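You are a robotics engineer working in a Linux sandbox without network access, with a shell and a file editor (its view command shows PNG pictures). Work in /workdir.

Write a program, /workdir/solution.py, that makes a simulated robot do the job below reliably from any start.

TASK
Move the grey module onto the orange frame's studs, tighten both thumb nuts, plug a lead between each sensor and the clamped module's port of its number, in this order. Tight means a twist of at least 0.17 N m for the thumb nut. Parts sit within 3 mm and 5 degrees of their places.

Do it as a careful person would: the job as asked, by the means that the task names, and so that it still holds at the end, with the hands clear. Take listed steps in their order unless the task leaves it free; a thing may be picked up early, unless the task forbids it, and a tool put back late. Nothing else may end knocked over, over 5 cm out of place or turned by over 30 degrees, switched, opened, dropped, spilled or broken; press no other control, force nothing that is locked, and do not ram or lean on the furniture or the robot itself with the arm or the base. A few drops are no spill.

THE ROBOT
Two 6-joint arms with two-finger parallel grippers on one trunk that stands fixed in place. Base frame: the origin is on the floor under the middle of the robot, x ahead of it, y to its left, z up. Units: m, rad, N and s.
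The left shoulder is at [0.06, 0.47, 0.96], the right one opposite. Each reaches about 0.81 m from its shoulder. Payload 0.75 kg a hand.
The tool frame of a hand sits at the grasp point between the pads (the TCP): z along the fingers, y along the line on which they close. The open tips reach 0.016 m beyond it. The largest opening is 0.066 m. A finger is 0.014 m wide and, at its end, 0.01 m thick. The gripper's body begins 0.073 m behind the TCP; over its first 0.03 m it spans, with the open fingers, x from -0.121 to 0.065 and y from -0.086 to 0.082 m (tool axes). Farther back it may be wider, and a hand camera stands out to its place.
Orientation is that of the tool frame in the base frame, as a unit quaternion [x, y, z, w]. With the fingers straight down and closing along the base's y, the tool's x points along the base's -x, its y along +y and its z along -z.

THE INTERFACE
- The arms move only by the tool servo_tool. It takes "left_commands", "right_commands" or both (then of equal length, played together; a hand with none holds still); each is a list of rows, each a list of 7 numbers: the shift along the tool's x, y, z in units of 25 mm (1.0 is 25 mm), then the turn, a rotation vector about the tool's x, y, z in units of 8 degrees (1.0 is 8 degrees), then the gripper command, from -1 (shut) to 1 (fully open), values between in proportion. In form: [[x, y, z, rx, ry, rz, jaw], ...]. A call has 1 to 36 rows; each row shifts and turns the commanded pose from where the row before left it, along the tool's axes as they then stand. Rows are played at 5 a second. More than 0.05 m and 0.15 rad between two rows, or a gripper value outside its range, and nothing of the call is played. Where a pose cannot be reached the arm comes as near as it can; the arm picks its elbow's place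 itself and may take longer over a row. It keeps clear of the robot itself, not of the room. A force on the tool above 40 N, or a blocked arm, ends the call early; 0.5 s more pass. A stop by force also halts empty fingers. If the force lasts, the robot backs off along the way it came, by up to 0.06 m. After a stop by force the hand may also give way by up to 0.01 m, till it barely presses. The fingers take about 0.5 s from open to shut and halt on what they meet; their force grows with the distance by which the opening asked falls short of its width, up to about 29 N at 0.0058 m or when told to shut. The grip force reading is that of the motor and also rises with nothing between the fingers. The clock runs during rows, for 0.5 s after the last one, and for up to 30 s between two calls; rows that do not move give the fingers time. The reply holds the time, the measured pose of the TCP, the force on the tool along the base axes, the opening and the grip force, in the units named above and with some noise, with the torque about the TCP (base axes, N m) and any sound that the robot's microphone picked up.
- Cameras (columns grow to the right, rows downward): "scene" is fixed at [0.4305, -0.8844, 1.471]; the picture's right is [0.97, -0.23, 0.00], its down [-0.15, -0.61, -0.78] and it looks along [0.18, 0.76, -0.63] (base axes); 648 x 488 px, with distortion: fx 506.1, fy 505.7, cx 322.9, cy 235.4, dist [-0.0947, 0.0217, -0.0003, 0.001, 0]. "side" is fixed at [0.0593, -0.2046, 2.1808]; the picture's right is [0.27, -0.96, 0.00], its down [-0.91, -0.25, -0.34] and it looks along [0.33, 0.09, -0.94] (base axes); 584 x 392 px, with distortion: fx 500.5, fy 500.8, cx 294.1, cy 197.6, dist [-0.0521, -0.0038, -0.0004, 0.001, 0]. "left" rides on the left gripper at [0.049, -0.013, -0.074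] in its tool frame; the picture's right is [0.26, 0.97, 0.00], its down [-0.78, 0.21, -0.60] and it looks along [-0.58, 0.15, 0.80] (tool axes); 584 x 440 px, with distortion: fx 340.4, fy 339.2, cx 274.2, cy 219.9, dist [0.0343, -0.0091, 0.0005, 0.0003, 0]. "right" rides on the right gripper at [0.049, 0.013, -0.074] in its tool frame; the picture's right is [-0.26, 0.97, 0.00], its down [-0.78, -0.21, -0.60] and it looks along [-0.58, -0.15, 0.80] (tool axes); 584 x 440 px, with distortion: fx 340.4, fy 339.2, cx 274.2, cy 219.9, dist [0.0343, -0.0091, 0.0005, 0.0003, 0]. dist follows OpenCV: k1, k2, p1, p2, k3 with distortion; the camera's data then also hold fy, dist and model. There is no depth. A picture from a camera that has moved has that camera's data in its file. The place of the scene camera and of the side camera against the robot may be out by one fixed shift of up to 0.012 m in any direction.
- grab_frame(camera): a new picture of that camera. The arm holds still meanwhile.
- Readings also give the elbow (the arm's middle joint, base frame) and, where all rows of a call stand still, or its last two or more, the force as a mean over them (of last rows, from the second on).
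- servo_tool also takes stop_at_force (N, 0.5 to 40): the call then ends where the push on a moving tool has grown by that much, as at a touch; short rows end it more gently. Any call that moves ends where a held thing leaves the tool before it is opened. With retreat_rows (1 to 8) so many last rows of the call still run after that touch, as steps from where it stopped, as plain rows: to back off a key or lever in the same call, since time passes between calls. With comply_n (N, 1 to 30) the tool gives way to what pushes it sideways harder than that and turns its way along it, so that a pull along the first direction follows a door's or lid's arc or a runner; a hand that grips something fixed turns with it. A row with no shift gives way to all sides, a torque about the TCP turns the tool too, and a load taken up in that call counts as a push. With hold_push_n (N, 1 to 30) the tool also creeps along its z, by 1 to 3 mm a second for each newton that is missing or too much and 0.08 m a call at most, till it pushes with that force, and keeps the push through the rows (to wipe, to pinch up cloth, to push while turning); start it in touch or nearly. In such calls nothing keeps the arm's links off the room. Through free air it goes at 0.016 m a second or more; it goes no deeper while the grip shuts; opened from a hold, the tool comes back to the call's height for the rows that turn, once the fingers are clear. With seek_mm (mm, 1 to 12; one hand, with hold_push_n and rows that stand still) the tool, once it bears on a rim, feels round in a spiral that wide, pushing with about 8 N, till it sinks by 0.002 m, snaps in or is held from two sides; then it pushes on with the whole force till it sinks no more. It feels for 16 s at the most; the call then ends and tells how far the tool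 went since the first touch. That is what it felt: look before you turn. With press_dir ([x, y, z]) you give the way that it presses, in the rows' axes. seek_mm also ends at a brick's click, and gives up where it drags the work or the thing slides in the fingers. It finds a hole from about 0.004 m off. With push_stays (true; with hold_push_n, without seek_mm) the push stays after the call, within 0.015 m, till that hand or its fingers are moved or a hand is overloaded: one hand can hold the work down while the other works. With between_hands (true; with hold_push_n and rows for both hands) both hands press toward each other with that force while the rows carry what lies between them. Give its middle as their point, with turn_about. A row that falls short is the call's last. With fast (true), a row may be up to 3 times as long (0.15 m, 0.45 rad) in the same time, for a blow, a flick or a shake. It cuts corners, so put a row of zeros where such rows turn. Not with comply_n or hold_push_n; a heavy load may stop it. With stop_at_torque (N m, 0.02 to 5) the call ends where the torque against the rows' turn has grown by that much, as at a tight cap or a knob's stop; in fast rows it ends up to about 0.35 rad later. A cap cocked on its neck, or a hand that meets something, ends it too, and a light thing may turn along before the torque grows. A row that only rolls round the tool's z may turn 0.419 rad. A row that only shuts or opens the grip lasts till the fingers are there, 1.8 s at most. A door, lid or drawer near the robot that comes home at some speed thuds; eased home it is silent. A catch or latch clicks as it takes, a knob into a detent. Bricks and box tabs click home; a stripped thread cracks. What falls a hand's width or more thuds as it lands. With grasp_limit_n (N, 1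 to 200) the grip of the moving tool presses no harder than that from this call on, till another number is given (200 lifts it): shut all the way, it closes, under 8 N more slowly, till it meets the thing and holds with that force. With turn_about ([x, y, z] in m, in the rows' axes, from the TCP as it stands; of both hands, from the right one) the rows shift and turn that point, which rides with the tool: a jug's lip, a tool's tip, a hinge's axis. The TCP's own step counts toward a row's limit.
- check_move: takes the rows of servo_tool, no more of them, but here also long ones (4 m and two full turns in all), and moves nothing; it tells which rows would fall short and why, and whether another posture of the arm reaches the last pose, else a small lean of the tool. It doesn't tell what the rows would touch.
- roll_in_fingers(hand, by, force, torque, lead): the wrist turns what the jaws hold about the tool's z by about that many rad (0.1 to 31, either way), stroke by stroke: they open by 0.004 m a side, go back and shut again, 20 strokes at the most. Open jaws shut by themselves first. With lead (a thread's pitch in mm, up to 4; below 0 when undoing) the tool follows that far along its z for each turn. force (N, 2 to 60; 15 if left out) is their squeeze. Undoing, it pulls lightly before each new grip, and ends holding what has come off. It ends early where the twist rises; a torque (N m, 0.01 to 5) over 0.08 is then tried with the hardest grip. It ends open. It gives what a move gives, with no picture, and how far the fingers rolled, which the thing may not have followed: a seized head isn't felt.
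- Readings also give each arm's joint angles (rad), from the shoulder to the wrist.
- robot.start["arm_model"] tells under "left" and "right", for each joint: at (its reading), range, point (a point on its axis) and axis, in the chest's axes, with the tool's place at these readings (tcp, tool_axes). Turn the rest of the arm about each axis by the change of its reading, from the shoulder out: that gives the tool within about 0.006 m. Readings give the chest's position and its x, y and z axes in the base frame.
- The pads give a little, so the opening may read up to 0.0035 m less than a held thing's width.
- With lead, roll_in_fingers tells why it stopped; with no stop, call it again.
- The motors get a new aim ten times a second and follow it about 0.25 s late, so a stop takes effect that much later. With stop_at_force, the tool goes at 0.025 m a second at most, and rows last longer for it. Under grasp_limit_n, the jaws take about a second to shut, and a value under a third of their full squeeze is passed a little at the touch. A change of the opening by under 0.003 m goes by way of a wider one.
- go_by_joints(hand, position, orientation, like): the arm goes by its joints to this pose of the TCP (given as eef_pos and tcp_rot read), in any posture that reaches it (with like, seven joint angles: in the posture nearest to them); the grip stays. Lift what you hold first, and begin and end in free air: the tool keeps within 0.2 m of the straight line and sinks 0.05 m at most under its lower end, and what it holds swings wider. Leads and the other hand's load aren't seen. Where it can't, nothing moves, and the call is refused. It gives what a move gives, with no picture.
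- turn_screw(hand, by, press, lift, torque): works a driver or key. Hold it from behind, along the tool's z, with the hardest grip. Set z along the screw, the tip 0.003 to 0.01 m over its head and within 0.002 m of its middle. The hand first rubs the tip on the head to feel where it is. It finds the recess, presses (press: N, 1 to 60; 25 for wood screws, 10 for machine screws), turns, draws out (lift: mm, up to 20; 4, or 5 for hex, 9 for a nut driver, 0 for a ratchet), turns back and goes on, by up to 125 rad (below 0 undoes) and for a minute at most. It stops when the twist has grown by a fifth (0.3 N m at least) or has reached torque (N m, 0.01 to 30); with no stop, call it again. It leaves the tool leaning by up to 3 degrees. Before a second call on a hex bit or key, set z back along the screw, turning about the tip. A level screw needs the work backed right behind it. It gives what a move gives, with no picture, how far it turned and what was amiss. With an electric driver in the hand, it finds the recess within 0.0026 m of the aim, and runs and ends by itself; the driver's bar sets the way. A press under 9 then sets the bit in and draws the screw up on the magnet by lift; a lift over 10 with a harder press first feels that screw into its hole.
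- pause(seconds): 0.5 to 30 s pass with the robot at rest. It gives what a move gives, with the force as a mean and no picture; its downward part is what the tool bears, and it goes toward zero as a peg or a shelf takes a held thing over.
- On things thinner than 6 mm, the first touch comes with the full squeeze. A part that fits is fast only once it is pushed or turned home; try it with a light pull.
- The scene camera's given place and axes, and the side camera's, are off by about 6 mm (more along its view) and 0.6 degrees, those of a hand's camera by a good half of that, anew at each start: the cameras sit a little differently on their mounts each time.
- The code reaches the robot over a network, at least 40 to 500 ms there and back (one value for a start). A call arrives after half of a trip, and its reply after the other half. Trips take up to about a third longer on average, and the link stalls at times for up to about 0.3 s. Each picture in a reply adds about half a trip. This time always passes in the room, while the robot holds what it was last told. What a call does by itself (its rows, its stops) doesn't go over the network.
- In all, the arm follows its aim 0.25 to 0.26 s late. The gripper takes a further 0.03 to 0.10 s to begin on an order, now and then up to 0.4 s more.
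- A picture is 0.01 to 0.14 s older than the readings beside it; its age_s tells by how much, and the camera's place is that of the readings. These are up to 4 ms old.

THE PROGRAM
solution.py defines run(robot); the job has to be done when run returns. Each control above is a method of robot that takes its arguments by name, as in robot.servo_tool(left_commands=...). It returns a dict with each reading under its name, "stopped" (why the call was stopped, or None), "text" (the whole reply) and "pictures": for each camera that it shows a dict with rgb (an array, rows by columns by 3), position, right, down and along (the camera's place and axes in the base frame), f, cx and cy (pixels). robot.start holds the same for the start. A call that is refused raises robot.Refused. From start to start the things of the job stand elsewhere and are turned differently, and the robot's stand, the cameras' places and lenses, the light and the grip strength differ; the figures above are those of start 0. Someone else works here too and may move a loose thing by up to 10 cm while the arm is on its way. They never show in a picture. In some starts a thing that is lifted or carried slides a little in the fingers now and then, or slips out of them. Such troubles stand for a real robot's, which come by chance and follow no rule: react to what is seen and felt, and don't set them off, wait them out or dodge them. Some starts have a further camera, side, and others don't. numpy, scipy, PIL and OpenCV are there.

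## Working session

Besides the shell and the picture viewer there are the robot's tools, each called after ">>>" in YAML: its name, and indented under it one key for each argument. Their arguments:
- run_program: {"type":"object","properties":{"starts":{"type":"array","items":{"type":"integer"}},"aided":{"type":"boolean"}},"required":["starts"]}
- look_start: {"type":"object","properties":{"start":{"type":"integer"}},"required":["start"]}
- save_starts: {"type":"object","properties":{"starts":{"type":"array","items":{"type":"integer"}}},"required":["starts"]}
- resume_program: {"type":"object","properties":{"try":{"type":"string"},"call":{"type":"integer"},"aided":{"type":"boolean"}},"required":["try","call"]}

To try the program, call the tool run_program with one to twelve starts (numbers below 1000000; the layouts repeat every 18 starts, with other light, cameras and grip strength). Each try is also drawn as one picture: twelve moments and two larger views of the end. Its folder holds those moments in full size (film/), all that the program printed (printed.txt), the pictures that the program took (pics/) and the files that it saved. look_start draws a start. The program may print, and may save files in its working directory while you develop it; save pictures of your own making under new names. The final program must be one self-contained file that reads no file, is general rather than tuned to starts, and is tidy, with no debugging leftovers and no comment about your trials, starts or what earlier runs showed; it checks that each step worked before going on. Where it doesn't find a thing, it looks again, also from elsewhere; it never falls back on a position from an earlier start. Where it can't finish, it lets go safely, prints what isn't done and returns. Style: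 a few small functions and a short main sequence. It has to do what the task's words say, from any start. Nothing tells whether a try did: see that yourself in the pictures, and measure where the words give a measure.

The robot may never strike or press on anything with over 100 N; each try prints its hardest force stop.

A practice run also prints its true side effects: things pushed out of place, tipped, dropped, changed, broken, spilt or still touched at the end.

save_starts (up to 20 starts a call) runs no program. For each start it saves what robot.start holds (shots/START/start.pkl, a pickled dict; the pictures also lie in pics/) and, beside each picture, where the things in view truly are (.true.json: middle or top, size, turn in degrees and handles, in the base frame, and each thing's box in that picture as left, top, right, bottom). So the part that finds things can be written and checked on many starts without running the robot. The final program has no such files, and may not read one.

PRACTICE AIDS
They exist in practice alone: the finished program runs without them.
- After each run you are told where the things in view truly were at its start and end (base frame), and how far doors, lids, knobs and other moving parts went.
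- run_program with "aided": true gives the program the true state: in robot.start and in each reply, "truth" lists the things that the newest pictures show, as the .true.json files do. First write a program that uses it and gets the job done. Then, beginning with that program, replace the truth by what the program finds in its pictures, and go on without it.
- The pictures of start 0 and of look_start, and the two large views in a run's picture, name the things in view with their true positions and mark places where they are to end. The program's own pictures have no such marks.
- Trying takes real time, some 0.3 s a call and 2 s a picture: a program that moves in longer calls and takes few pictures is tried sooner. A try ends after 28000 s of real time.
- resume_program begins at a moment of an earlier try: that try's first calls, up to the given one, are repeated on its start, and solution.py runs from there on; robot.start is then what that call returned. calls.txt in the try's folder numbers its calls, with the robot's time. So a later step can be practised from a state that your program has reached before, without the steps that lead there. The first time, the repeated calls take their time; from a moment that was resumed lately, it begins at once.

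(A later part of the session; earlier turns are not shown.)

```bash
cd /workdir; cat src/10_math.py src/20_arm.py
```

```text
"""Mounts the module on the frame, tightens both thumb nuts and plugs in the four sensor leads."""
import itertools

import cv2
import numpy as np
from scipy.spatial.transform import Rotation

# ---------------------------------------------------------------- poses (4 x 4 matrices; m, rad)

X, Y, Z = np.eye(3)
DEG, MM = np.pi / 180, 1e-3
inv, norm = np.linalg.inv, np.linalg.norm


class Trouble(Exception):
    """A step did not work; the text says which."""


def rot(vector):
    return Rotation.from_rotvec(vector).as_matrix()


def rotvec(R):
    return Rotation.from_matrix(R).as_rotvec()


def about(axis, angle):
    """Rotation about base axis 0, 1 or 2; the angle may be an array."""
    R = np.zeros(np.shape(angle) + (3, 3))
    i, j = (axis + 1) % 3, (axis + 2) % 3
    R[..., axis, axis] = 1
    R[..., i, i] = R[..., j, j] = np.cos(angle)
    R[..., j, i] = np.sin(angle)
    R[..., i, j] = -R[..., j, i]
    return R


def pose(R=np.eye(3), p=(0, 0, 0)):
    T = np.eye(4)
    T[:3, :3], T[:3, 3] = R, p
    return T


def flat(x, y, z, yaw=0.):
    return pose(about(2, yaw), (x, y, z))


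def shifted(T, shift):
    return pose(T[:3, :3], T[:3, 3] + shift)


def nudged(T, step):
    """T shifted by step[:3] and turned by step[3:] about its own origin."""
    return pose(rot(step[3:]) @ T[:3, :3], T[:3, 3] + step[:3])


def gap(A, B):
    """The step that takes B to A."""
    return np.r_[A[:3, 3] - B[:3, 3], rotvec(A[:3, :3] @ B[:3, :3].T)]


def apply(T, points):
    return np.asarray(points) @ T[:3, :3].T + T[:3, 3]


def unit(v):
    return np.asarray(v, float) / norm(v)


def wrap(angle):
    return (angle + np.pi) % (2 * np.pi) - np.pi


def heading(v):
    return np.arctan2(v[1], v[0])


def between(a, b):
    return np.arccos(np.clip(unit(a) @ unit(b), -1, 1))


def axes_along(z, toward=X):
    """Axes with this z, and x as near as it can be to `toward`."""
    z = unit(z)
    y = np.cross(z, toward)
    y = unit(y if norm(y) > 1e-6 else np.cross(z, Y))
    return np.c_[np.cross(y, z), y, z]


def leaning(azimuth, tilt, roll=0.):
    """Tool axes with the fingers `tilt` off straight down toward `azimuth`; roll 0 has the camera below."""
    return about(2, azimuth) @ about(1, np.pi - tilt) @ about(2, roll)


def spread(shift, turn):
    """Covariance of a pose from its standard deviations (one or three of each)."""
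    return np.diag(np.r_[np.broadcast_to(shift, 3), np.broadcast_to(turn, 3)] ** 2)


def carried(covariance, A, point):
    """A covariance given in the axes of pose A, as that of a point which rides along (base axes)."""
    L = np.kron(np.eye(2), A[:3, :3])
    L[:3, 3:] = np.cross(A[:3, :3].T, point - A[:3, 3]).T
    return L @ covariance @ L.T


# ---------------------------------------------------------------- the arms

SIDE = {'left': 1, 'right': -1}
UPPER_ARM, FOREARM, HAND, CROOK = np.hypot(.3, .06), .3, .1997, np.arctan2(.06, .3)
# The wrist is kept bent one way and the elbow off straight, where rows can be followed.
LOWEST = np.array([-2.9, -1.7, .47, -2.95, .24, -2.95])
HIGHEST = np.array([2.9, 1.215, 2.8, 2.95, 2.12, 2.95])
STIFFNESS = np.array([80., 240, 220, 55, 70, 25])
WIDEST = .066


def chain(shoulder, q):
    """Elbow, wrist, TCP and tool axes; q may hold many postures."""
    q = np.asarray(q)
    base = about(2, q[..., 0])
    elbow = shoulder + (base @ about(1, q[..., 1] + CROOK))[..., 2] * UPPER_ARM
    R = base @ about(1, q[..., 1] + q[..., 2])
    wrist = elbow + R[..., 2] * FOREARM
    R = R @ about(2, q[..., 3]) @ about(1, q[..., 4]) @ about(2, q[..., 5])
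    return elbow, wrist, wrist + R[..., 2] * HAND, R


def solve_joints(shoulder, T):
    """Joint angles for a tool pose, as near as the arm's length allows."""
    w = T[:3, 3] - T[:3, 2] * HAND - shoulder
    bend = np.arccos(np.clip((w @ w - UPPER_ARM ** 2 - FOREARM ** 2) / (2 * UPPER_ARM * FOREARM), -1, 1))
    lift = np.arctan2(norm(w[:2]), w[2]) - np.arctan2(FOREARM * np.sin(bend), UPPER_ARM + FOREARM * np.cos(bend))
    M = (about(2, heading(w)) @ about(1, lift + bend)).T @ T[:3, :3]
    return np.array([heading(w), lift - CROOK, bend + CROOK, np.arctan2(M[1, 2], M[0, 2]),
                     np.arccos(np.clip(M[2, 2], -1, 1)), np.arctan2(M[2, 1], -M[2, 0])])


def hand_balls(side, opening):
    """Balls (x, y, z, radius; tool axes) that cover the fingers, the gripper and its cameras."""
    balls = []
    for s in (1, -1):
        for x, y, z, r in ((2, 4, 10, 6), (1, 6, 0, 8), (5, 8, -13, 9), (-5, 8, -13, 9), (7, 12, -30, 12),
                           (-10, 12, -30, 12), (5, 18, -52, 20), (-10, 18, -52, 20)):
            balls.append((x, s * (opening / 2 / MM + y), z, r))
    balls += [(x, y, -93, 20) for x in (-12, 12) for y in (-66, -33, 0, 33, 66)]
    balls += [(47, y - 13 * side, z, 18) for y in (-12, 12) for z in (-91, -112)]
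    balls += [(x, y, z, 24) for x, z in ((-50, -110), (-75, -100), (-97, -97), (-97, -125)) for y in (-10, 10)]
    balls += [(0, 0, z, 45) for z in (-130, -165, -200)]
    return np.array(balls) * MM


class Arm:
    """One arm. Its poses are true ones: the readings corrected by the joints' measured offsets."""

    def __init__(self, robot, hand, room):
        self.robot, self.hand, self.room, self.side = robot, hand, room, SIDE[hand]
        self.shoulder = np.array(robot.start['chest position']) + [.06, .47 * self.side, 0]
        self.offsets, self.strain, self.lens, self.snaps = np.zeros(6), np.zeros(6), None, 0
        self.opening, self.held, self.load, self.taken_at, self.other = WIDEST, 0., np.zeros((0, 4)), None, None
        self.note(robot.start)
        self.aim = self.reading - self.friction(self.reading)[0]

    def note(self, reply):
        mirror = np.array([-self.side, 1, 1, -self.side, 1, -self.side])
        self.reading = np.delete(reply[self.hand + '_joint angles'], 2) * mirror
        self.rounding = reply[self.hand + '_eef_pos'] - self.tool_at(self.reading)[:3, 3]
        self.width = reply[self.hand + '_gripper_width']
        self.force = np.array(reply[self.hand + '_force'])

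    def tool_at(self, q):
        return pose(*chain(self.shoulder, q)[:1:-1])

    def joints_for(self, T):
        return solve_joints(self.shoulder, T)

    @property
    def joints(self):
        return self.reading + self.offsets

    @property
    def pose(self):
        return shifted(self.tool_at(self.joints), self.rounding)

    def slack(self, q):
        """How far a posture is from the joints' limits; the elbow needs more room than the others."""
        return np.minimum((q - self.offsets - LOWEST) * [1, 1, .5, 1, 1, 1], HIGHEST - q + self.offsets).min(-1)

    def jacobian(self, q, point):
        """How a point of the tool shifts, and the tool turns, with each joint."""
        at = pose(p=point)
        return np.array([gap(self.tool_at(q + 1e-5 * e) @ at, self.tool_at(q) @ at) for e in np.eye(6)]).T / 1e-5

    def friction(self, q):
        """How far each joint sags under its aim, and half the band in which it sticks."""
        reach = norm((self.tool_at(q)[:3, 3] - self.shoulder)[:2])
        return (np.array([0, 2.71 * reach - .23, .46, 0, .2, 0]) * DEG,
                np.array([.22, .36 + .7 * reach, .5, .15, .14, .3]) * DEG)

    # -- keeping clear

    def balls(self, q, opening=None):
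        """Centres and radii of the balls that cover the arm in these postures: as it is, or empty with this opening."""
        elbow, wrist, tcp, R = chain(self.shoulder, np.atleast_2d(q))
        hand = np.vstack([hand_balls(self.side, self.width), self.load]) if opening is None else hand_balls(self.side, opening)
        links = [elbow + (wrist - elbow) * t for t in np.linspace(0, .85, 6)]
        centres = np.concatenate([tcp[:, None] + hand[:, :3] @ R.swapaxes(1, 2), np.stack(links, 1)], 1)
        return centres, np.r_[hand[:, 3], [.045] * len(links)]

    def clearance(self, q, opening=None, alone=False):
        """Least distance to the things in the room and to the other arm, for each posture."""
        centres, radii = self.balls(q, opening)
        free = (self.room.distance(centres) - radii).min(1)
        if alone:
            return free
        others, sizes = self.other.balls(self.other.joints)
        apart = norm(centres[:, :, None] - others[0], axis=-1) - radii[:, None] - sizes
        return np.minimum(free, apart.min((1, 2)))

    def route(self, goal, margin=.025):
        """Postures that lead to the goal with room to spare, over a stop between if need be."""
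        start, rng = self.joints, np.random.default_rng(0)
        ends = np.minimum(self.clearance([start, goal]) - 2 * MM, margin)

        def passable(a, b):
            qs = np.linspace(a, b, 3 + int(np.abs(b - a).max() / .05))
            away = [norm(self.balls(qs)[0] - self.balls(end)[0], axis=2).max(1) for end in (start, goal)]
            needed = np.minimum(margin, np.minimum(ends[0] + .15 * away[0], ends[1] + .15 * away[1]))
            return (self.clearance(qs) >= needed - 1e-6).all()

        def raised(q, lift, back):
            T = self.tool_at(q)
            return self.joints_for(shifted(T, lift * Z + back * unit((self.shoulder - T[:3, 3]) * [1, 1, 0])))

        options = [[]] + [[raised(start, h, b), raised(goal, h, b)] for h in (.04, .09, .16) for b in (0, .06)]
        options += [[raised(start, *rng.uniform(0, .2, 2)),
                     raised(start + rng.uniform(size=6) * (goal - start), *rng.uniform([.05, 0], [.3, .25])),
                     raised(goal, *rng.uniform(0, .2, 2))] for _ in range(60)]
        for stops in options:
            stops = [start, *(np.clip(q, LOWEST + self.offsets, HIGHEST + self.offsets) for q in stops), goal]
            if all(passable(a, b) for a, b in zip(stops, stops[1:])):
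                return stops[1:]
        raise Trouble('the %s arm finds no free way' % self.hand)

    # -- moving

    def call(self, name, **arguments):
        reply = getattr(self.robot, name)(**arguments)
        self.note(reply)
        self.other.note(reply)
        self.snaps += 'snap' in reply['text']
        return reply

    def rows_to(self, aims):
        """Rows that take the commanded pose through these aims (joint angles as read)."""
        rows, jaw = [], float(np.clip(2 * self.opening / WIDEST - 1, -1, 1))
        for aim in aims:
            step = gap(self.tool_at(aim), self.tool_at(self.aim))
            for q in np.linspace(self.aim, aim, 2 + int(max(norm(step[:3]) / .045, norm(step[3:]) / .135)))[1:]:
                D = inv(self.tool_at(self.aim)) @ self.tool_at(q)
                rows.append(np.r_[D[:3, 3] / .025, rotvec(D[:3, :3]) / (8 * DEG), jaw].round(5).tolist())
                self.aim = q
        return rows

    def play(self, aims, **options):
        rows = self.rows_to(aims)
        for first in range(0, len(rows), 36):
            reply = self.call('servo_tool', **{self.hand + '_commands': rows[first:first + 36]}, **options)
            reply['short'] = bool(reply['stopped']) or 'out of reach' in reply['text']
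            if reply['short']:
                self.aim, self.strain = self.reading - self.friction(self.reading)[0], np.zeros(6)
                break
        for arm in (self, self.other):
            if arm.width < arm.held - min(.004, arm.held / 2):
                arm.carry()
                raise Trouble('a part slipped out of the %s hand' % arm.hand)
        return reply

    def follow(self, stops, pace=1., push=None, **options):
        """Runs through these postures, with each moving joint aimed past its friction.

        With push (a point of the tool, force and torque) the soft joints are strained so that it bears on so."""
        path = [self.joints]
        for q in stops:
            step, swing = gap(self.tool_at(q), self.tool_at(path[-1])), np.abs(q - path[-1])
            rows = max(norm(step[:3]) / .03, swing[:3].sum() / .08, swing[3:].sum() / .12) / pace
            path += list(np.linspace(path[-1], q, 2 + int(rows))[1:])
        lead, aims = self.aim - self.strain - self.reading + self.friction(self.reading)[0], []
        for before, q in zip(path, path[1:]):
            sag, band = self.friction(q)
            lead = np.clip(lead * (q != before) + 12 * (q - before), -band, band)
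            self.strain = self.jacobian(q, push[0]).T @ np.r_[push[1], push[2]] / STIFFNESS if push else np.zeros(6)
            aims.append(q - self.offsets - sag + lead + self.strain)
        reply = self.play(aims, **options)
        if not push and not reply['short']:
            trust = 1 if len(path) > 3 else .6
            self.aim = self.aim + trust * (self.reading - self.friction(self.reading)[0] + lead - self.aim)
        return reply

    def grip(self, opening, **options):
        if opening:
            self.carry()
        self.opening = opening
        return self.play([self.aim], **options)

    def carry(self, balls=np.zeros((0, 4)), grip=np.eye(4)):
        """Notes what the hand holds, as balls in the part's axes; `grip` is the tool's pose in those axes."""
        self.load, self.held = np.c_[apply(inv(grip), balls[:, :3]), balls[:, 3]], self.width * (len(balls) > 0)
        self.taken_at = self.pose

    def insist(self, stops, what, **options):
        reply = self.follow(stops, **options)
        if reply['short']:
            raise Trouble('the %s arm was held up on its way %s' % (self.hand, what))

    def move(self, T, pace=1.):
        """Goes to a pose round whatever is in the way."""
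        goal = self.joints_for(T)
        if self.follow(self.route(goal), pace)['short']:
            self.insist(self.route(goal), 'to a pose', pace=pace / 2)

    def straight(self, T, start=None):
        """Postures along the straight line to a pose."""
        start = self.pose if start is None else start
        step = gap(T, start)
        count = 1 + int(max(norm(step[:3]) / .015, norm(step[3:]) / .06))
        return np.array([self.joints_for(nudged(start, step * k / count)) for k in range(1, count + 1)])

    def slide(self, T, pace=.5, **options):
        """Goes straight to a pose."""
        stops = self.straight(T)
        if np.abs(np.diff(np.vstack([self.joints, stops]), axis=0)).max() > .7:
            raise Trouble('the %s wrist cannot follow a straight line' % self.hand)
        return self.follow(stops, pace, **options)

    def settle(self, T, point=(0, 0, 0), within=1.2 * MM, tries=6):
        """Works a point of the tool onto its place; each joint that is near enough is left alone."""
        for _ in range(tries):
            now = self.pose
            miss, askew = apply(T, point) - apply(now, point), norm(gap(T, now)[3:]) > .8 * DEG
            if norm(miss) < within and not askew:
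                break
            step = self.joints_for(T if askew else shifted(now, miss)) - self.joints_for(now)
            if not askew:
                J = self.jacobian(self.joints, point)[:3, :3]
                step[:3], step[3:] = np.linalg.solve(J.T @ J + 1e-3 * np.eye(3), J.T @ miss), 0
                step[:3] *= norm(J, axis=0) * np.abs(step[:3]) > within / 2
            self.follow([self.joints + step])
        if norm(apply(T, point) - apply(self.pose, point)) > within * 1.5: say('UNSETTLED', self.hand, (apply(T, point) - apply(self.pose, point)) * 1000, within, tries)  #DEV
        return norm(apply(T, point) - apply(self.pose, point))

    def press(self, T, point, force, torque=(0, 0, 0), pace=.25, **options):
        """Aims at a pose in contact; each joint that is near enough is left alone."""
        stops = self.straight(T)
        idle = (norm(self.jacobian(self.joints, point)[:3], axis=0) + .1) * np.abs(stops - self.joints).max(0) < .5 * MM
        stops[:, idle] = self.joints[idle]
        return self.follow(stops, pace, (point, force, torque), **options)
```

```bash
cd /workdir; cat src/30_see.py src/40_parts.py
```

```text
# ---------------------------------------------------------------- pictures, and fitting a part's edges to them

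LIGHT, WARM, ANY = range(3)


class View:
    """A picture, the pose of its camera (T) and the mask of pixels that the fingers leave free."""

    def __init__(self, picture):
        self.rgb = picture['rgb']
        self.height, self.width = self.rgb.shape[:2]
        self.focal = np.array([picture['f'], picture.get('fy', picture['f'])])
        self.centre = np.array([picture['cx'], picture['cy']])
        self.dist = np.array(picture.get('dist', np.zeros(5)), float)
        R = np.array([picture['right'], picture['down'], picture['along']]).T
        self.T = pose(Rotation.from_matrix(R).as_matrix(), picture['position'])
        self.free = np.ones((self.height, self.width), np.uint8)
        colour = self.rgb.astype(np.float32)
        grey = colour.mean(2)
        self.white = max(np.percentile(grey, 90), 40)
        self.channels = np.dstack([grey, .7 * (colour[..., 0] - colour[..., 2])]) / self.white

    def pixels(self, P):
        """Pixels of points given in the camera's axes."""
        x, y = np.moveaxis(np.clip(P[..., :2] / np.maximum(P[..., 2:], 1e-3), -2, 2), -1, 0)
        r = np.minimum(x * x + y * y, 1.5)
        k1, k2, p1, p2 = self.dist[:4]
        d = 1 + k1 * r + k2 * r * r
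        return np.stack([x * d + 2 * p1 * x * y + p2 * (r + 2 * x * x),
                         y * d + p1 * (r + 2 * y * y) + 2 * p2 * x * y], -1) * self.focal + self.centre

    def project(self, points):
        return self.pixels(apply(inv(self.T), points))

    def rays(self, pixels):
        K = np.array([[self.focal[0], 0, self.centre[0]], [0, self.focal[1], self.centre[1]], [0, 0, 1]])
        m = cv2.undistortPoints(np.asarray(pixels, float).reshape(-1, 1, 2), K, self.dist).reshape(-1, 2)
        return np.c_[m, np.ones(len(m))] @ self.T[:3, :3].T

    def sample(self, image, points):
        """The image's values at a grid of points, and where they are seen."""
        u = self.project(points).astype(np.float32)
        return (cv2.remap(image, u[..., 0], u[..., 1], cv2.INTER_LINEAR),
                cv2.remap(self.free, u[..., 0], u[..., 1], cv2.INTER_NEAREST) > 0)

    def cover(self, points, margin=4):
        """Masks the hull of these points (camera axes)."""
        hull = cv2.convexHull(np.int32(np.clip(self.pixels(points), -2000, 2000)))
        cv2.fillConvexPoly(self.free, hull, 0)
        cv2.polylines(self.free, [hull], True, 0, 2 * margin)


def edge_points(points, along, outward, channel, sign):
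    """Rows of point, tangent, outward way, channel, and sign of inside less outside (0: either)."""
    n = len(points)
    return np.c_[points, np.broadcast_to(along, (n, 3)), np.broadcast_to(outward, (n, 3)),
                 np.full(n, channel), np.full(n, sign)]


def segment(a, b, outward, channel, sign, n):
    a, b = np.asarray(a, float), np.asarray(b, float)
    return edge_points(a + np.outer((np.arange(n) + .5) / n * .9 + .05, b - a), unit(b - a), outward, channel, sign)


def circle(centre, radius, channel, sign, n=16):
    outward = about(2, np.arange(n) * 2 * np.pi / n)[..., 0]
    return edge_points(centre + radius * outward, np.cross(Z, outward), outward, channel, sign)


def arc(z, radius, eye, near, channel, sign, n=16, centre=(0, 0)):
    """The near or the far half of a circle round the z axis."""
    E = circle(np.array([*centre, z]), radius, channel, sign, n)
    facing = ((eye - E[:, :3]) * E[:, 6:9]).sum(1) / norm(eye - E[:, :3], axis=1)
    return E[facing > .1 if near else facing < -.1]


def rectangle(centre, hx, hy, channel, sign, nx=4, ny=4):
    c = np.asarray(centre, float)
    return np.vstack([segment(c + s * a - b, c + s * a + b, s * unit(a), channel, sign, n)
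                      for a, b, n in ((hx * X, hy * Y, ny), (hy * Y, hx * X, nx)) for s in (1, -1)])


def outline(low, high, eye, channel, sign, counts, bevel=0., foot=True):
    """The silhouette of a box with rounded edges."""
    box, E = np.array([low, high], float), [np.zeros((0, 11))]
    for a, sb, sc in itertools.product(range(3), (-1, 1), (-1, 1)):
        b, c = (a + 1) % 3, (a + 2) % 3
        p, corner, outward = box[0].copy(), np.zeros(3), np.zeros(3)
        p[b], p[c], corner[b], corner[c] = box[int(sb > 0), b], box[int(sc > 0), c], sb, sc
        facing = (eye - p) * corner
        if facing[b] * facing[c] < 0 and (foot or a == 2 or p[2] > low[2]):
            outward[b], outward[c] = sb * abs(facing[c]), sc * abs(facing[b])
            p += (unit(outward) - corner) * bevel
            E.append(segment(p, p + np.eye(3)[a] * (box[1, a] - box[0, a]), unit(outward), channel, sign, counts[a]))
    return np.vstack(E)


def flanks(r0, r1, z0, z1, eye, channel, sign, n=4, centre=(0, 0)):
    """The two sides of a cylinder or cone along z."""
    c = np.array([*centre, 0.])
    half = np.arccos(min(1, r0 / max(norm((eye - c)[:2]), 1e-6)))
    return np.vstack([segment(c + o * r0 + z0 * Z, c + o * r1 + z1 * Z, o, channel, sign, n)
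                      for o in about(2, heading(eye - c) + np.array([half, -half]))[..., 0]])


def unhidden(E, eye, boxes, inset=1.5 * MM):
    """The edge points that no box hides from the eye."""
    length = norm(eye - E[:, :3], axis=1)
    way = (eye - E[:, :3]) / length[:, None] + 1e-9
    seen = np.ones(len(E), bool)
    for low, high in boxes:
        a, b = (np.add(low, inset) - E[:, :3]) / way, (np.subtract(high, inset) - E[:, :3]) / way
        enter, leave = np.minimum(a, b).max(1), np.maximum(a, b).min(1)
        seen &= ~((enter < leave) & (leave > 0) & (enter < length))
    return E[seen]


def match_edges(view, C, E, reach):
    """For the model points in view (C: model to camera): point, normal, pixels to the nearest edge, its weight."""
    P = apply(C, E[:, :3])
    u = view.pixels(P)
    seen = (P[:, 2] > .02) & (u > 3).all(1) & (u < [view.width - 4, view.height - 4]).all(1)
    seen[seen] = view.free[u[seen, 1].astype(int), u[seen, 0].astype(int)] > 0
    E, P, u = E[seen], P[seen], u[seen]
    if not len(E):
        return P, u, np.zeros(0), np.zeros(0)
    along, outward = (view.pixels(P + E[:, k:k + 3] @ C[:3, :3].T * MM) - u for k in (3, 6))
    along /= norm(along, axis=1, keepdims=True) + 1e-9
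    normal = np.c_[-along[:, 1], along[:, 0]]
    normal *= np.sign((outward * normal).sum(1) + 1e-12)[:, None]
    steps = np.arange(-np.ceil(reach) - 2, np.ceil(reach) + 3)
    lines = [(u[:, None] + steps[:, None] * normal[:, None] + s * along[:, None]).astype(np.float32)
             for s in (0, -1.2, 1.2)]
    profile = np.mean([cv2.remap(view.channels, g[..., 0], g[..., 1], cv2.INTER_LINEAR,
                                 borderMode=cv2.BORDER_REPLICATE) for g in lines], 0)
    free = cv2.remap(view.free, lines[0][..., 0], lines[0][..., 1], cv2.INTER_NEAREST)[:, 1:-1] > 0
    fall, channel, sign = profile[:, :-2] - profile[:, 2:], E[:, 9:10], E[:, 10:]
    single = np.where(channel == LIGHT, fall[..., 0], fall[..., 1])
    g = np.where(channel == ANY, norm(fall, axis=2), np.where(sign == 0, np.abs(single), single * sign)) * free
    peaks = (g[:, 1:-1] >= g[:, :-2]) & (g[:, 1:-1] > g[:, 2:])
    score = np.sqrt(np.maximum(g[:, 1:-1], 0)) * peaks * np.exp(-.5 * (steps[2:-2] / (.8 * reach)) ** 2)
    k, each = score.argmax(1) + 1, np.arange(len(E))
    a, b, c = g[each, k - 1], g[each, k], g[each, k + 1]
    offset = steps[k + 1] + np.clip(.5 * (a - c) / np.minimum(a - 2 * b + c, -1e-6), -.6, .6)
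    return P, normal, offset, np.clip((b - .025) / .08, 0, 1) * (score.max(1) > 0)


class Fit:
    """Pose T of a model fitted to some views, given a guess with its covariance and the search widths in pixels."""

    def __init__(self, views, model, guess, covariance, reaches=(12, 8, 5, 3, 2, 2), start=None):
        self.T, prior = guess if start is None else start, inv(covariance)
        for reach in reaches:
            J, offset, weight = (np.concatenate(part) for part in zip(*(self.measure(v, model, reach) for v in views)))
            step, scale = np.zeros(6), max(reach / 3, .6)
            for _ in range(4):
                w = weight / (1 + ((offset - J @ step) / scale) ** 2) ** 2 / (2 * scale) ** 2
                self.information = (J.T * w) @ J
                step = np.linalg.solve(self.information + prior, (J.T * w) @ offset - prior @ gap(self.T, guess))
            self.T = nudged(self.T, step)
        self.support = (weight * (np.abs(offset - J @ step) < reach / 2)).sum()
        self.share = self.support / max(len(offset), 1)

    def measure(self, view, model, reach):
        C = inv(view.T) @ self.T
        P, normal, offset, weight = match_edges(view, C, model(inv(C)[:3, 3]), reach)
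        g = normal * view.focal
        g = np.c_[g, -(g * P[:, :2]).sum(1) / P[:, 2]] / P[:, 2:]
        R = view.T[:3, :3]
        return np.c_[g @ R.T, np.cross(P - C[:3, 3], g) @ R.T], offset, weight


# ---------------------------------------------------------------- the parts' shapes

# Frame: origin on the middle of its plate, x from the sensors toward the studs.
PLATE, FEET, PLATE_HEIGHT = np.array([.1, .15]), np.array([.09, .175]), .042
SENSORS = np.array([[-.0562, y, .036] for y in (.114, .038, -.038, -.114)])
SENSOR_LABELS = SENSORS * [0, 1, 0] + [-.0853, 0, 0]
STUDS = np.array([[.051, .108, .012], [.051, -.108, .012]])
FRAME_BLOCKS = [((x - .0137, y - .0137, 0), (x + .0137, y + .0137, z)) for x, y, z in SENSORS]
FRAME_BLOCKS += [((.0717, -.0597, 0), (.0827, .0597, .0117))]
# Module: origin under the middle of its flange; the ports in the order of their numbers.
FLANGE, BODY = np.array([.0258, .122, .003]), ((-.0274, -.0657, .003), (.0274, .0657, .045))
PORTS = np.array([[.0077, y, .046] for y in (.048, .016, -.016, -.048)])
HOLES = np.array([[.0109, .108, .003], [.0109, -.108, .003]])
SEAT, STUD_HEIGHT = flat(STUDS[0, 0] - HOLES[0, 0], 0, .0013), .0143
# Nut: origin under its neck. Plug: origin on its tip, z toward the lead.
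NUT_RADIUS, NECK_RADIUS, NUT_NECK, NUT_HEIGHT = .0122, .008, .0075, .02
TIP, RING, PLUG, PLUG_RADIUS, CABLE, CABLE_RADIUS = .01, .023, .054, .007, .27, .0025


def frame_edges(eye, fine=True):
    E = [outline((*-PLATE, -.0117), (*PLATE, 0), eye, WARM, 1, (25, 36, 2), .0015),
         outline(*FRAME_BLOCKS[-1], eye, WARM, -1, (2, 14, 2))]
    for block, socket, label in zip(FRAME_BLOCKS, SENSORS, SENSOR_LABELS):
        E += [outline(*block, eye, LIGHT, -1, (4, 4, 4), .001), rectangle(label, .0111, .0152, WARM, -1)]
        E += [circle(socket, .0088, LIGHT, 1)] * fine
    return unhidden(np.vstack(E), eye, FRAME_BLOCKS)


def module_edges(eye):
    rim = rectangle((0, 0, FLANGE[2]), *FLANGE[:2], ANY, 0, 8, 40)
    E = [outline(*BODY, eye, ANY, 0, (5, 16, 5), .003, foot=False), rim[np.abs(rim[:, 1]) > .075],
         rectangle((-.01535, 0, BODY[1][2]), .00815, .0622, LIGHT, 1, 3, 16)]
    E += [circle(port, .0085, ANY, 0) for port in PORTS] + [circle(port, .0043, LIGHT, -1, 10) for port in PORTS]
    E += [circle(hole, .00335, LIGHT, -1, 10) for hole in HOLES]
    return unhidden(np.vstack(E), eye, [BODY])


def nut_edges(eye):
    foot = np.vstack([flanks(NECK_RADIUS, NECK_RADIUS, 0, NUT_NECK, eye, LIGHT, -1, 5),
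                      arc(0, NECK_RADIUS, eye, True, LIGHT, -1)])
    way = eye - foot[:, :3]
    under = foot[:, :2] + way[:, :2] * ((NUT_NECK - foot[:, 2]) / np.maximum(way[:, 2], 1e-6))[:, None]
    return np.vstack([circle(NUT_HEIGHT * Z, NUT_RADIUS - .3 * MM, ANY, 0, 36), foot[norm(under, axis=1) > .013],
                      flanks(NUT_RADIUS, NUT_RADIUS, NUT_NECK, NUT_HEIGHT, eye, ANY, 0, 6),
                      arc(NUT_NECK, NUT_RADIUS - .2 * MM, eye, True, ANY, 0, 24)])


def plug_edges(eye):
    def seam(z, radius, channel, sign, near=True, n=16):
        E = arc(z, radius, eye, near, channel, sign, n)
        E[:, 6:9] = Z
        return E

    from_tip = eye[2] < TIP
    E = np.vstack([flanks(.004, .004, .001, TIP - .001, eye, ANY, 0, 4), seam(.0003, .0035, ANY, 0, not from_tip, 12),
                   flanks(.0075, .0075, TIP, RING, eye, ANY, 0, 6), seam(TIP, .0074, LIGHT, -1), seam(RING, .0074, LIGHT, 1),
                   flanks(.007, .007, RING + .001, .044, eye, ANY, 0, 9), flanks(.007, .005, .0441, .046, eye, ANY, 0, 1),
                   flanks(.004, .003, .047, PLUG, eye, ANY, 0, 3), seam(PLUG, .0027, WARM, -1, n=12),
                   flanks(.0025, .0025, PLUG + .001, PLUG + .006, eye, WARM, 1, 3)])
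    return unhidden(E, eye, [((-.0062, -.0062, TIP), (.0062, .0062, .045))], .0011)


def finger_edges(width):
    x, z, E = .0027, .0163, []
    for s in (1, -1):
        y = s * width / 2
        E += [segment((x - .0049, y, z), (x + .0049, y, z), Z, LIGHT, -1, 5),
              segment((x - .0049, y, z), (x - .0255, y + s * .0057, -.041), -X, LIGHT, -1, 20),
              segment((x + .0049, y + s * .0025, z), (x + .0145, y + s * .0224, -.031), X + s * Y + Z, LIGHT, -1, 24)[:16]]
    return np.vstack(E)


def finger_hulls(width):
    """Corner points (tool axes) of solids that hide as much of a hand's picture as the fingers do."""
    wedge = np.array([[-2.2, 0, 16.3], [7.6, 0, 16.3], [7.6, 2.5, 16.3], [-23, 5, -41], [19, 5, -41], [19, 27, -41],
                      [-23, 27, -41], [-40, 8, -70], [-40, 45, -70]])
    root = np.array([[x, y, z] for x in (-24, 21) for y in (8, 50) for z in (-30, -62)])
    return [(hull * MM + [0, width / 2, 0]) * [1, s, 1] for hull in (wedge, root) for s in (1, -1)]


# ---------------------------------------------------------------- the room


class Room:
    """What is known of the things on the table, as boxes to keep clear of."""

    def __init__(self):
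        self.frame, self.boxes, self.depth, self.bays = None, {}, .62, {}

    @property
    def table(self):
        return .88 if self.frame is None else self.frame[2, 3] - PLATE_HEIGHT

    def put(self, name, T, low, high):
        self.boxes[name] = (inv(T), np.add(high, low) / 2, np.subtract(high, low) / 2)

    def clear(self, kind):
        self.boxes = {name: box for name, box in self.boxes.items() if name[0] != kind}

    def set_frame(self, T):
        self.frame = T
        self.put('plate', T, (*-PLATE, -PLATE_HEIGHT), (*PLATE, 0))
        self.put('feet', T, (*-FEET, -PLATE_HEIGHT), (*FEET, .004 - PLATE_HEIGHT))
        for k, block in enumerate(FRAME_BLOCKS):
            self.put(('block', k), T, *block)

    def open_up(self, p):
        """Notes that a loose part lies here, so the table is free that far."""
        self.bays[round(p[1], 1)] = max(self.bays.get(round(p[1], 1), 0), p[0] + .03)

    def distance(self, points, skip=None):
        """Beyond `depth` stand things that lean back from the work; they count as a sloping wall."""
        height, depth = points[..., 2] - self.table, self.depth
        for y, x in self.bays.items():
            depth = np.maximum(depth, x - np.maximum(np.abs(points[..., 1] - y) - .12, 0))
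        least = np.minimum(height, depth + .45 * height - points[..., 0])
        for T, centre, half in (box for name, box in self.boxes.items() if name[0] != skip):
            out = np.abs(apply(T, points) - centre) - half
            least = np.minimum(least, norm(np.maximum(out, 0), axis=-1) + np.minimum(out.max(-1), 0))
        return least
```

```bash
cd /workdir; cat src/50_sight.py src/55_find.py src/60_job.py src/61_fit_in.py
```

```text
# ---------------------------------------------------------------- looking, and measuring the arms against the frame


def mounting(side):
    """Pose of a hand's camera in its tool, as built."""
    R = np.array([[.2555 * side, .9668, 0], [-.776, .205 * side, -.5965], [-.5767, .1524 * side, .8026]]).T
    return pose(Rotation.from_matrix(R).as_matrix(), (.0485, -.013 * side, -.074))


def look(arm):
    """A new picture from an arm's camera, placed by the true pose of the hand."""
    view = View(arm.robot.grab_frame(camera=arm.hand)['pictures'][arm.hand])
    view.arm, view.reading, view.rounding, view.gape = arm, arm.reading, arm.rounding, arm.width
    view.T = arm.pose @ arm.lens
    for hull in finger_hulls(arm.width):
        view.cover(apply(inv(arm.lens), hull))
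    return view


def measure_lens(arm, views):
    """Finds how the camera sits on the hand from where it sees the fingers."""
    steps, built = [], mounting(arm.side)
    for view in views:
        bare = View.__new__(View)
        bare.__dict__.update(view.__dict__, T=np.eye(4), free=np.ones_like(view.free))
        fit = Fit([bare], lambda eye: finger_edges(view.gape), inv(built), spread(.004, .005), (25, 16, 10, 6, 4, 3, 2, 2))
        steps.append((fit.support, gap(inv(fit.T), built)))
    best = max(support for support, _ in steps)
    return nudged(built, np.median([step for support, step in steps if support > .9 * best], 0))


def best_pose(arm, poses, costs=0., margin=.015, opening=None, alone=False):
    """Index of the pose that is reached best, or None; clear of things, joints off their limits, little travel."""
    qs = np.array([arm.joints_for(T) for T in poses]).reshape(-1, 6)
    cost = costs + 4 * np.maximum(.3 - arm.slack(qs), 0) + .05 * np.abs(qs - arm.joints).sum(1)
    for k in np.argsort(cost):
        if arm.slack(qs[k]) > 0 and arm.clearance(qs[k], opening, alone)[0] > margin:
            return k
    return None


def eyeing(arm, R, target, distance):
    """The tool's pose with axes R from which its camera sees a target just beyond the fingertips."""
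    return pose(R, target - R @ (mounting(arm.side)[:3, 3] + unit([-.36, .1 * arm.side, .93]) * distance))


def face(arm, target, distance, turn=0., tilt=25 * DEG, roll=0.):
    """Points a hand's camera at a target, as near to the given way (turn: off the line from the shoulder) as it can."""
    changes = np.array(list(itertools.product((0, -20, 20, -40, 40), (0, 12, -12, 25, 40), (0, -40, 40, 90, -90), (0, 20, 40))))
    poses = []
    for more_turn, more_tilt, more_roll, farther in changes:
        R = leaning(heading(target - arm.shoulder) + turn + more_turn * DEG, tilt + more_tilt * DEG, roll + more_roll * DEG)
        poses.append(eyeing(arm, R, target, distance * (1 + farther / 100)))
    k = best_pose(arm, poses, np.abs(changes) @ [.01, .015, .005, .02], margin=.035)
    if k is None:
        raise Trouble('the %s camera cannot be brought to bear' % arm.hand)
    arm.move(poses[k])
    return look(arm)


def overhead(view, z, centre, half, step):
    """Grid of points on a level plane; rows run along x, columns along y."""
    xs, ys = (np.arange(c - h, c + h, step) for c, h in zip(centre, np.broadcast_to(half, 2)))
    return np.stack(np.broadcast_arrays(xs[:, None], ys, z), -1)


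def matches(features, seen, grid, pattern, radius, yaws, count, apart=None):
    """Best (score, pose) of a pattern, a function of a part's own x and y, on a map of features.

    Where the map has several layers, the one that fits worst counts."""
    step = grid[1, 0, 0] - grid[0, 0, 0]
    x, y = np.mgrid[-int(radius / step):int(radius / step) + 1, -int(radius / step):int(radius / step) + 1] * step
    maps = np.atleast_3d(features * (seen if features.ndim == 2 else seen[..., None])).astype(np.float32)
    scores = []
    for yaw in yaws:
        kernel = np.atleast_3d(pattern(x * np.cos(yaw) + y * np.sin(yaw), y * np.cos(yaw) - x * np.sin(yaw)))
        kernel = (kernel / np.abs(kernel).sum((0, 1))).astype(np.float32)
        scores.append(np.min([cv2.filter2D(maps[..., k], -1, kernel[..., k], borderType=cv2.BORDER_CONSTANT)
                              for k in range(maps.shape[2])], 0))
    scores, found, near = np.array(scores), [], max(2, int((apart or radius / 3) / step))
    for _ in range(count):
        a, i, j = np.unravel_index(scores.argmax(), scores.shape)
        found.append((scores[a, i, j], flat(*grid[i, j], yaws[a])))
        scores[np.abs(wrap(yaws - yaws[a])) < 1, max(i - near, 0):i + near + 1, max(j - near, 0):j + near + 1] = -9
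    return found


def inside(x, y, hx, hy):
    return (np.abs(x) < hx) & (np.abs(y) < hy)


def orange(view):
    r, g, b = np.moveaxis(view.rgb.astype(np.float32), 2, 0)
    return ((r > 1.45 * b + 12) & (r > 1.15 * g) & (r > .4 * view.white)).astype(np.float32)


def frame_pattern(x, y):
    plate = 2. * inside(x, y, *PLATE) - inside(x, y, *(PLATE + .04))
    return plate - 3. * sum(inside(x + .066, y - sensor[1], .03, .016) for sensor in SENSORS)


def fit_frame(view, guess, covariance, rough=(18, 12, 8, 5)):
    start = Fit([view], lambda eye: frame_edges(eye, False), guess, covariance, rough).T if rough else None
    return Fit([view], frame_edges, guess, covariance, (4, 3, 2, 2), start)


def anchored(view):
    """Corrects the pose of a view's camera by what it shows of the frame."""
    frame = view.arm.room.frame
    fit = fit_frame(view, frame, carried(spread(1.2 * MM, .3 * DEG), view.T, frame[:3, 3]), (5,))
    say('anchor', mmdeg(gap(fit.T, frame)), int(fit.support))  #DEV
    if fit.support > 50:
        view.T = frame @ inv(fit.T) @ view.T
    return view


def find_frame(view, centre=(.5, 0, .78), half=.4):
    """The frame's fit in a view whose camera may be some degrees out."""
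    grid = overhead(view, centre[2], centre[:2], half, .005)
    colour, seen = view.sample(2 * orange(view) - 1, grid)
    found = matches(colour, seen, grid, frame_pattern, .24, np.arange(0, 360, 6) * DEG, 4)
    fit = max((fit_frame(view, T, spread(.03, .07)) for _, T in found), key=lambda f: f.support)
    return fit if fit.support > 110 and fit.share > .6 else None


class Calibration:
    """Joint offsets and camera mounts of both arms, and the frame's pose, from all sightings of the frame."""

    PRIOR = np.r_[np.tile(np.r_[[1.2 * DEG] * 3, [2.5 * DEG] * 3, [.6 * MM] * 3, [.15 * DEG] * 3], 2), 1, 1, 1, 1]

    def __init__(self, arms, room):
        self.arms, self.room, self.sightings, self.state = arms, room, [], np.zeros(28)
        self.lenses = [arm.lens for arm in arms]

    def predict(self, state, k, reading, rounding):
        own = state[12 * k:12 * k + 12]
        hand = shifted(self.arms[k].tool_at(reading + own[:6]), rounding)
        return hand @ nudged(self.lenses[k], own[6:]), flat(*state[24:])

    def add(self, view, fit):
        if not self.sightings:
            self.state[24:] = *fit.T[:3, 3], heading(fit.T[:3, 0])
        noise = inv(fit.information + 1e3 * np.eye(6)) + carried(spread(.35 * MM, .07 * DEG), view.T, fit.T[:3, 3])
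        self.sightings = self.sightings[-39:] + [(self.arms.index(view.arm), view.reading, view.rounding,
                                                  inv(view.T) @ fit.T, np.linalg.cholesky(inv(noise)).T)]

    def solve(self):
        for _ in range(3):
            H, b = np.diag(self.PRIOR ** -2.), -np.r_[self.state[:24], np.zeros(4)] / self.PRIOR ** 2
            for k, reading, rounding, C, weight in self.sightings:
                def miss(state):
                    camera, frame = self.predict(state, k, reading, rounding)
                    return weight @ gap(camera @ C, frame)
                r, J = miss(self.state), np.zeros((6, 28))
                for i in [*range(12 * k, 12 * k + 12), *range(24, 28)]:
                    J[:, i] = (miss(self.state + 1e-5 * np.eye(28)[i]) - r) / 1e-5
                trust = 1 / (1 + r @ r / 20) if len(self.sightings) > 6 else 1
                H, b = H + trust * J.T @ J, b - trust * J.T @ r
            self.state += np.linalg.solve(H, b)
        for k, arm in enumerate(self.arms):
            arm.offsets = self.state[12 * k:12 * k + 6].copy()
            arm.lens = nudged(self.lenses[k], self.state[12 * k + 6:12 * k + 12])
        self.room.set_frame(flat(*self.state[24:]))


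# ---------------------------------------------------------------- finding the loose things


def best_fit(views, model, guesses, covariance, reaches=(8, 5, 3, 2)):
    return max((Fit(views, model, T, covariance, reaches) for T in guesses), key=lambda fit: fit.support)


def contrast(view, grid, size):
    """Brightness on a grid against that of the surroundings, and where it is seen."""
    grey, seen = view.sample(view.channels[..., 0], grid)
    sigma = size / norm(grid[1, 0] - grid[0, 0])
    weight = seen.astype(np.float32)
    around = cv2.GaussianBlur(grey * weight, (0, 0), sigma) / (cv2.GaussianBlur(weight, (0, 0), sigma) + 1e-4)
    return np.clip((grey - around) / (around + .1), -.6, .6), seen


def module_pattern(x, y):
    ports = [np.hypot(x - px, y - py) for px, py, _ in PORTS]
    label = inside(x + .01535, y, .008, .062) * 1.
    body = inside(x, y, *BODY[1][:2]) * .25 - inside(x, y, *np.add(BODY[1][:2], .012)) * .25
    pattern = label - .45 * inside(x + .01535, y, .018, .07) + body + sum(1. * (r < .008) - 3.5 * (r < .0043) for r in ports)
    return pattern + .3 * inside(x, y, *BODY[1][:2])


def find_module(view, z, centre, half):
    """Fit of the module standing at height z near the centre, or None."""
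    grid = overhead(view, z + BODY[1][2], centre[:2], np.add(half, .08), .002)
    found = matches(*contrast(view, grid, .03), grid, module_pattern, .085, np.arange(0, 360, 5) * DEG, 6)
    level, loose = spread([.006, .006, .003], [.01, .01, .06]), spread(.008, .1)
    fit = best_fit([view], module_edges, [shifted(T, -BODY[1][2] * Z) for _, T in found], level)
    guesses = [fit.T, fit.T @ flat(0, 0, 0, np.pi)]
    fit = best_fit([view], module_edges, guesses, level)
    if fit.share < .65:
        top = pose(p=BODY[1][2] * Z)
        guesses = [T @ top @ pose(about(axis, a)) @ inv(top) for T in guesses for axis in (0, 1) for a in (-.12, .12)]
        fit = best_fit([view], module_edges, guesses + [fit.T], loose, (10, 8, 5, 3, 2))
    return fit if fit.support > 90 and fit.share > .52 else None


def yellow(view, vivid=.45, bright=.2):
    hue, saturation, value = np.moveaxis(cv2.cvtColor(view.rgb.astype(np.float32), cv2.COLOR_RGB2HSV), 2, 0)
    return ((hue > 31) & (hue < 70) & (saturation > vivid) & (value > bright * view.white)).astype(np.float32)


def nut_pattern(x, y):
    r = np.hypot(x, y)
    return 3. * (r < .0105) - (r > .015) * (r < .023)


def find_nuts(view, z, centre, half):
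    """Places of the nuts that stand at height z near the centre."""
    grid = overhead(view, z + NUT_HEIGHT, centre[:2], np.add(half, .025), .0015)
    found = matches(*view.sample(2 * yellow(view, .22, .35) - 1, grid), grid, nut_pattern, .024, np.zeros(1), 5)
    fits = [Fit([view], nut_edges, shifted(T, -NUT_HEIGHT * Z), spread([.004, .004, .002], .01), (5, 4, 3))
            for score, T in found if score > .7]
    places = []
    for fit in sorted(fits, key=lambda fit: -fit.support):
        if fit.support > 18 and all(norm(fit.T[:3, 3] - p) > .022 for p in places):
            places.append(fit.T[:3, 3])
    return places


def plug_pattern(x, y):
    """A plug seen from the side, from the end of its boot; the layers are brightness and yellowness."""
    body, ring, tip = inside(x - .019, y, .0105, .0055), inside(x - .0375, y, .0055, .0055), inside(x - .049, y, .004, .003)
    beside = inside(x - .019, np.abs(y) - .011, .011, .002) | inside(x - .052, np.abs(y) - .008, .005, .002)
    cable = inside(x + .007, y, .006, .0025)
    return np.dstack([.7 * beside + 1.4 * ring - body - tip, 1. * cable - .2 * inside(x - .011, y, .009, .004)])


def find_plugs(view, plane, half, yaws, covariance, count=10):
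    """Fits of the plugs whose axes lie in a plane (z = 0 of that pose) near its origin."""
    grid = overhead(view, 0, (0, 0), half, .0015)
    light, seen = contrast(view, apply(plane, grid), .015)
    features = np.dstack([np.clip(3 * light, -1, 1), view.sample(yellow(view), apply(plane, grid))[0]])
    fits = []
    for score, T in matches(features, seen, grid, plug_pattern, .06, yaws, count, .015):
        guess = plane @ T @ pose(about(1, -np.pi / 2), PLUG * X)
        pixel = norm(guess[:3, 3] - view.T[:3, 3]) / view.focal[0]
        if score > .1:
            fits.append(Fit([view], plug_edges, guess, covariance, np.maximum(np.array([6, 4, 2.5, 1.5]) * MM / pixel, (6, 4, 3, 3))))
    return [fit for fit in fits if fit.share > .58 and fit.support > 36]


def cable_end_pattern(x, y):
    return np.dstack([inside(x + .0065, y, .0065, .0019), inside(x - .0045, y, .0035, .003) | inside(x, np.abs(y) - .006, .003, .0015)]) * 1.


def edge_scores(view, E, poses, width=1.3 * MM):
    """A quick measure of how well some edges of a model show at each of these poses."""
    sides = [view.sample(view.channels, (E[:, :3] + s * width * E[:, 6:9]) @ poses[:, :3, :3].swapaxes(1, 2) + poses[:, None, :3, 3])
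             for s in (-1, 1)]
    fall, seen = sides[0][0] - sides[1][0], sides[0][1] & sides[1][1]
    step = np.where(E[:, 9] == ANY, norm(fall, axis=2), np.where(E[:, 9] == LIGHT, fall[..., 0], fall[..., 1]) * E[:, 10])
    return (np.where(seen, np.clip(step / .15, -1, 1), .5) * np.where(E[:, 9] == ANY, 1, 1.5)).mean(1)


def fit_plugs(view, guesses, covariance, count):
    """Fits from the likeliest guesses; these come in groups that show the same side to the camera."""
    eye, fits = view.T[:3, 3], []
    scores = [edge_scores(view, plug_edges(apply(inv(group[0]), eye))[::2], group) for group in guesses]
    for k in np.argsort([-score.max() for score in scores])[:count]:
        T = guesses[k][scores[k].argmax()]
        pixel = norm(T[:3, 3] - eye) / view.focal[0]
        fits.append(Fit([view], plug_edges, T, covariance, np.maximum(np.array([2.5, 2, 1.5, 1]) * MM / pixel, 3)))
    return fits


def cable_ends(view, near, half):
    """Poses, as far off as a point and near it, at which a cable ends that comes from above; x goes on its way."""
    grid, plane = overhead(view, 0, (0, 0), half + .015, .001), pose(axes_along(view.T[:3, 3] - near, -Z), near)
    cable, seen = view.sample(yellow(view), apply(plane, grid))
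    ends = matches(np.dstack([1.1 * cable, 1 - 2 * cable]), seen | True, grid, cable_end_pattern, .014, np.arange(-70, 71, 10) * DEG, 8, .009)
    return [plane @ T for score, T in sorted(ends, key=lambda end: .15 * norm(end[1][:3, 3]) / half - end[0]) if score > .65]


def find_free_plug(view, near, half):
    """Fit of a plug that hangs, perhaps askew, with the end of its boot near a point; or None."""
    eye, fits = view.T[:3, 3], []
    for end in cable_ends(view, near, half)[:3] + [pose(axes_along(eye - near, -Z), near)]:
        ray, way = unit(end[:3, 3] - eye), end[:3, 0]
        turns = np.array([pose(rot(ray * angle), step * way) for angle in np.arange(-39, 40, 3) * DEG for step in (-.0025, 0, .0025)])
        upright = axes_along(np.cross(ray, np.cross(ray, way)), ray)
        guesses = [pose(p=eye + ray * depth) @ turns @ pose(upright @ about(1, pitch)) @ pose(p=-PLUG * Z)
                   for depth in norm(near - eye) + np.linspace(-half, half, 7) * .8 for pitch in np.arange(-64, 65, 8) * DEG]
        fits += [fit for fit in fit_plugs(view, guesses, spread(.008, .2), 14) if fit.share > .6 and fit.support > 40]
        if any(fit.share > .78 for fit in fits):
            break
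    return max(fits, default=None, key=lambda fit: fit.support - 4 * (norm(apply(fit.T, PLUG * Z) - near) / half) ** 2 + 6 * fit.T[2, 2])


# ---------------------------------------------------------------- the job


class Job:
    """The two arms and all that they have learnt."""

    def __init__(self, robot):
        self.robot, self.room = robot, Room()
        self.left, self.right = self.arms = [Arm(robot, hand, self.room) for hand in SIDE]
        self.left.other, self.right.other = self.right, self.left
        for arm in self.arms:
            arm.lens = mounting(arm.side)
        self.calibration, self.module, self.nuts, self.turned, self.plugs = None, None, [], {}, []


def park(arm):
    T = pose(leaning(0, 0), arm.shoulder + [.24, -.06 * arm.side, .08])
    if np.abs(arm.joints_for(T) - arm.joints).max() > .1:
        arm.move(T)


def first_sight(job):
    """Finds the frame from high up and measures the cameras' mounts on the way."""
    for arm in job.arms:
        park(arm)
    for target, roll in itertools.product(((.48, 0, .78), (.45, .15, .78), (.45, -.15, .78)), (0, 2.4)):
        views = []
        for arm in job.arms:
            views.append([look(arm), face(arm, np.array(target), .4, roll=roll)])
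            park(arm)
            arm.lens = measure_lens(arm, views[-1])
        for arm, (_, view) in zip(job.arms, views):
            view.T = shifted(arm.tool_at(view.reading), view.rounding) @ arm.lens
        found = [(view, fit) for _, view in views if (fit := find_frame(view))]
        if found:
            return found
    raise Trouble('the orange frame is nowhere to be seen')


def survey(job):
    """Learns where the frame is, and how far each joint's reading is off, by looking at it from many sides."""
    found = first_sight(job)
    job.calibration = calibration = Calibration(job.arms, job.room)
    for view, fit in found:
        calibration.add(view, fit)
    calibration.solve()
    job.room.depth = job.room.frame[0, 3] + PLATE[0] + .02
    for arm in job.arms:
        good = 0
        for turn, tilt, roll, distance in ((0, 20, 0, .26), (30, 15, 80, .24), (-30, 55, 140, .24), (35, 60, -140, .22),
                                           (0, 30, -70, .2), (-25, 45, 0, .2), (20, 35, 40, .3), (-20, 25, -30, .3)):
            view = face(arm, job.room.frame[:3, 3], distance, turn * DEG, tilt * DEG, roll * DEG)
            fit = find_frame(view, job.room.frame[:3, 3], .3)
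            if fit:
                calibration.add(view, fit)
                calibration.solve()
                good += 1
            if good == 6:
                break
        if good < 4:
            raise Trouble('the %s camera does not make out the frame' % arm.hand)
        park(arm)


# ---------------------------------------------------------------- putting a held part into its place


def bear_down(arm, goal, point, forces, near=1. * MM, step=3 * MM, up=Z):
    """Lowers a point of the tool toward where it is in `goal`, ever harder; gives the height that is left."""
    def height():
        return (apply(arm.pose, point) - apply(goal, point)) @ up

    for force in forces:
        for _ in range(12):
            before = height()
            arm.press(shifted(goal, max(before - step, 0) * up), point, -force * up)
            if step > 3 * MM: say('draw', round(height() * 1000, 1), arm.force, arm.other.force)  #DEV
            if height() < near:
                return height()
            if before - height() < step / 4 or not force:
                break
    return height()


def feel_in(arm, measure, rim, attempt, tries=14):
    """Tries a held part at the likeliest places till attempt(goal, point) gets it home.

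    measure() gives the tool's pose with the part at home, and the part's foot in the tool's axes."""
    spots = np.stack(np.mgrid[-12:13, -12:13], -1).reshape(-1, 2) * .4 * MM
    belief = np.exp(-.5 * (norm(spots, axis=1) / (1.3 * MM)) ** 2)
    reach = np.exp(-.5 * (norm(spots[:, None] - spots, axis=2) / (1.3 * MM)) ** 2)
    for _ in range(tries):
        home, point = measure()
        goal = shifted(home, [*spots[(reach @ belief).argmax()], 0])
        arm.settle(shifted(goal, (rim + .003) * Z), point, 1.2 * MM, 4)
        done = attempt(goal, point)
        touch = apply(arm.pose, point) - apply(home, point)
        say('peck', (goal - home)[:2, 3] * 1000, 'at', touch * 1000, done)  #DEV
        if done:
            return
        belief *= 1 - .8 * np.exp(-(norm(spots - touch[:2], axis=1) / (1.3 * MM)) ** 4)
        arm.press(arm.pose, point, 0 * Z)
        arm.slide(shifted(arm.pose, (rim + .005 - touch[2]) * Z))
    raise Trouble('the part does not go into its place')


def is_fast(arm, point):
    """Whether a held part stays in its place under a light pull."""
    before = arm.pose
    arm.press(shifted(before, .005 * Z), point, 3 * Z)
    rise = (apply(arm.pose, point) - apply(before, point))[2]
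    say('pull', round(rise * 1000, 1))  #DEV
    return rise < .003


def let_go(arm, opening=WIDEST, rise=.06):
    arm.press(arm.pose, (0, 0, 0), 0 * Z)
    arm.grip(opening)
    arm.slide(shifted(arm.pose, rise * Z))


def put_down(arm, T, opening=WIDEST):
    """Sets a held part down where the tool comes to pose T."""
    arm.move(shifted(T, .03 * Z), .6)
    arm.slide(shifted(T, .004 * Z))
    bear_down(arm, shifted(T, -.003 * Z), np.zeros(3), (0, 1, 3))
    let_go(arm, opening)
```

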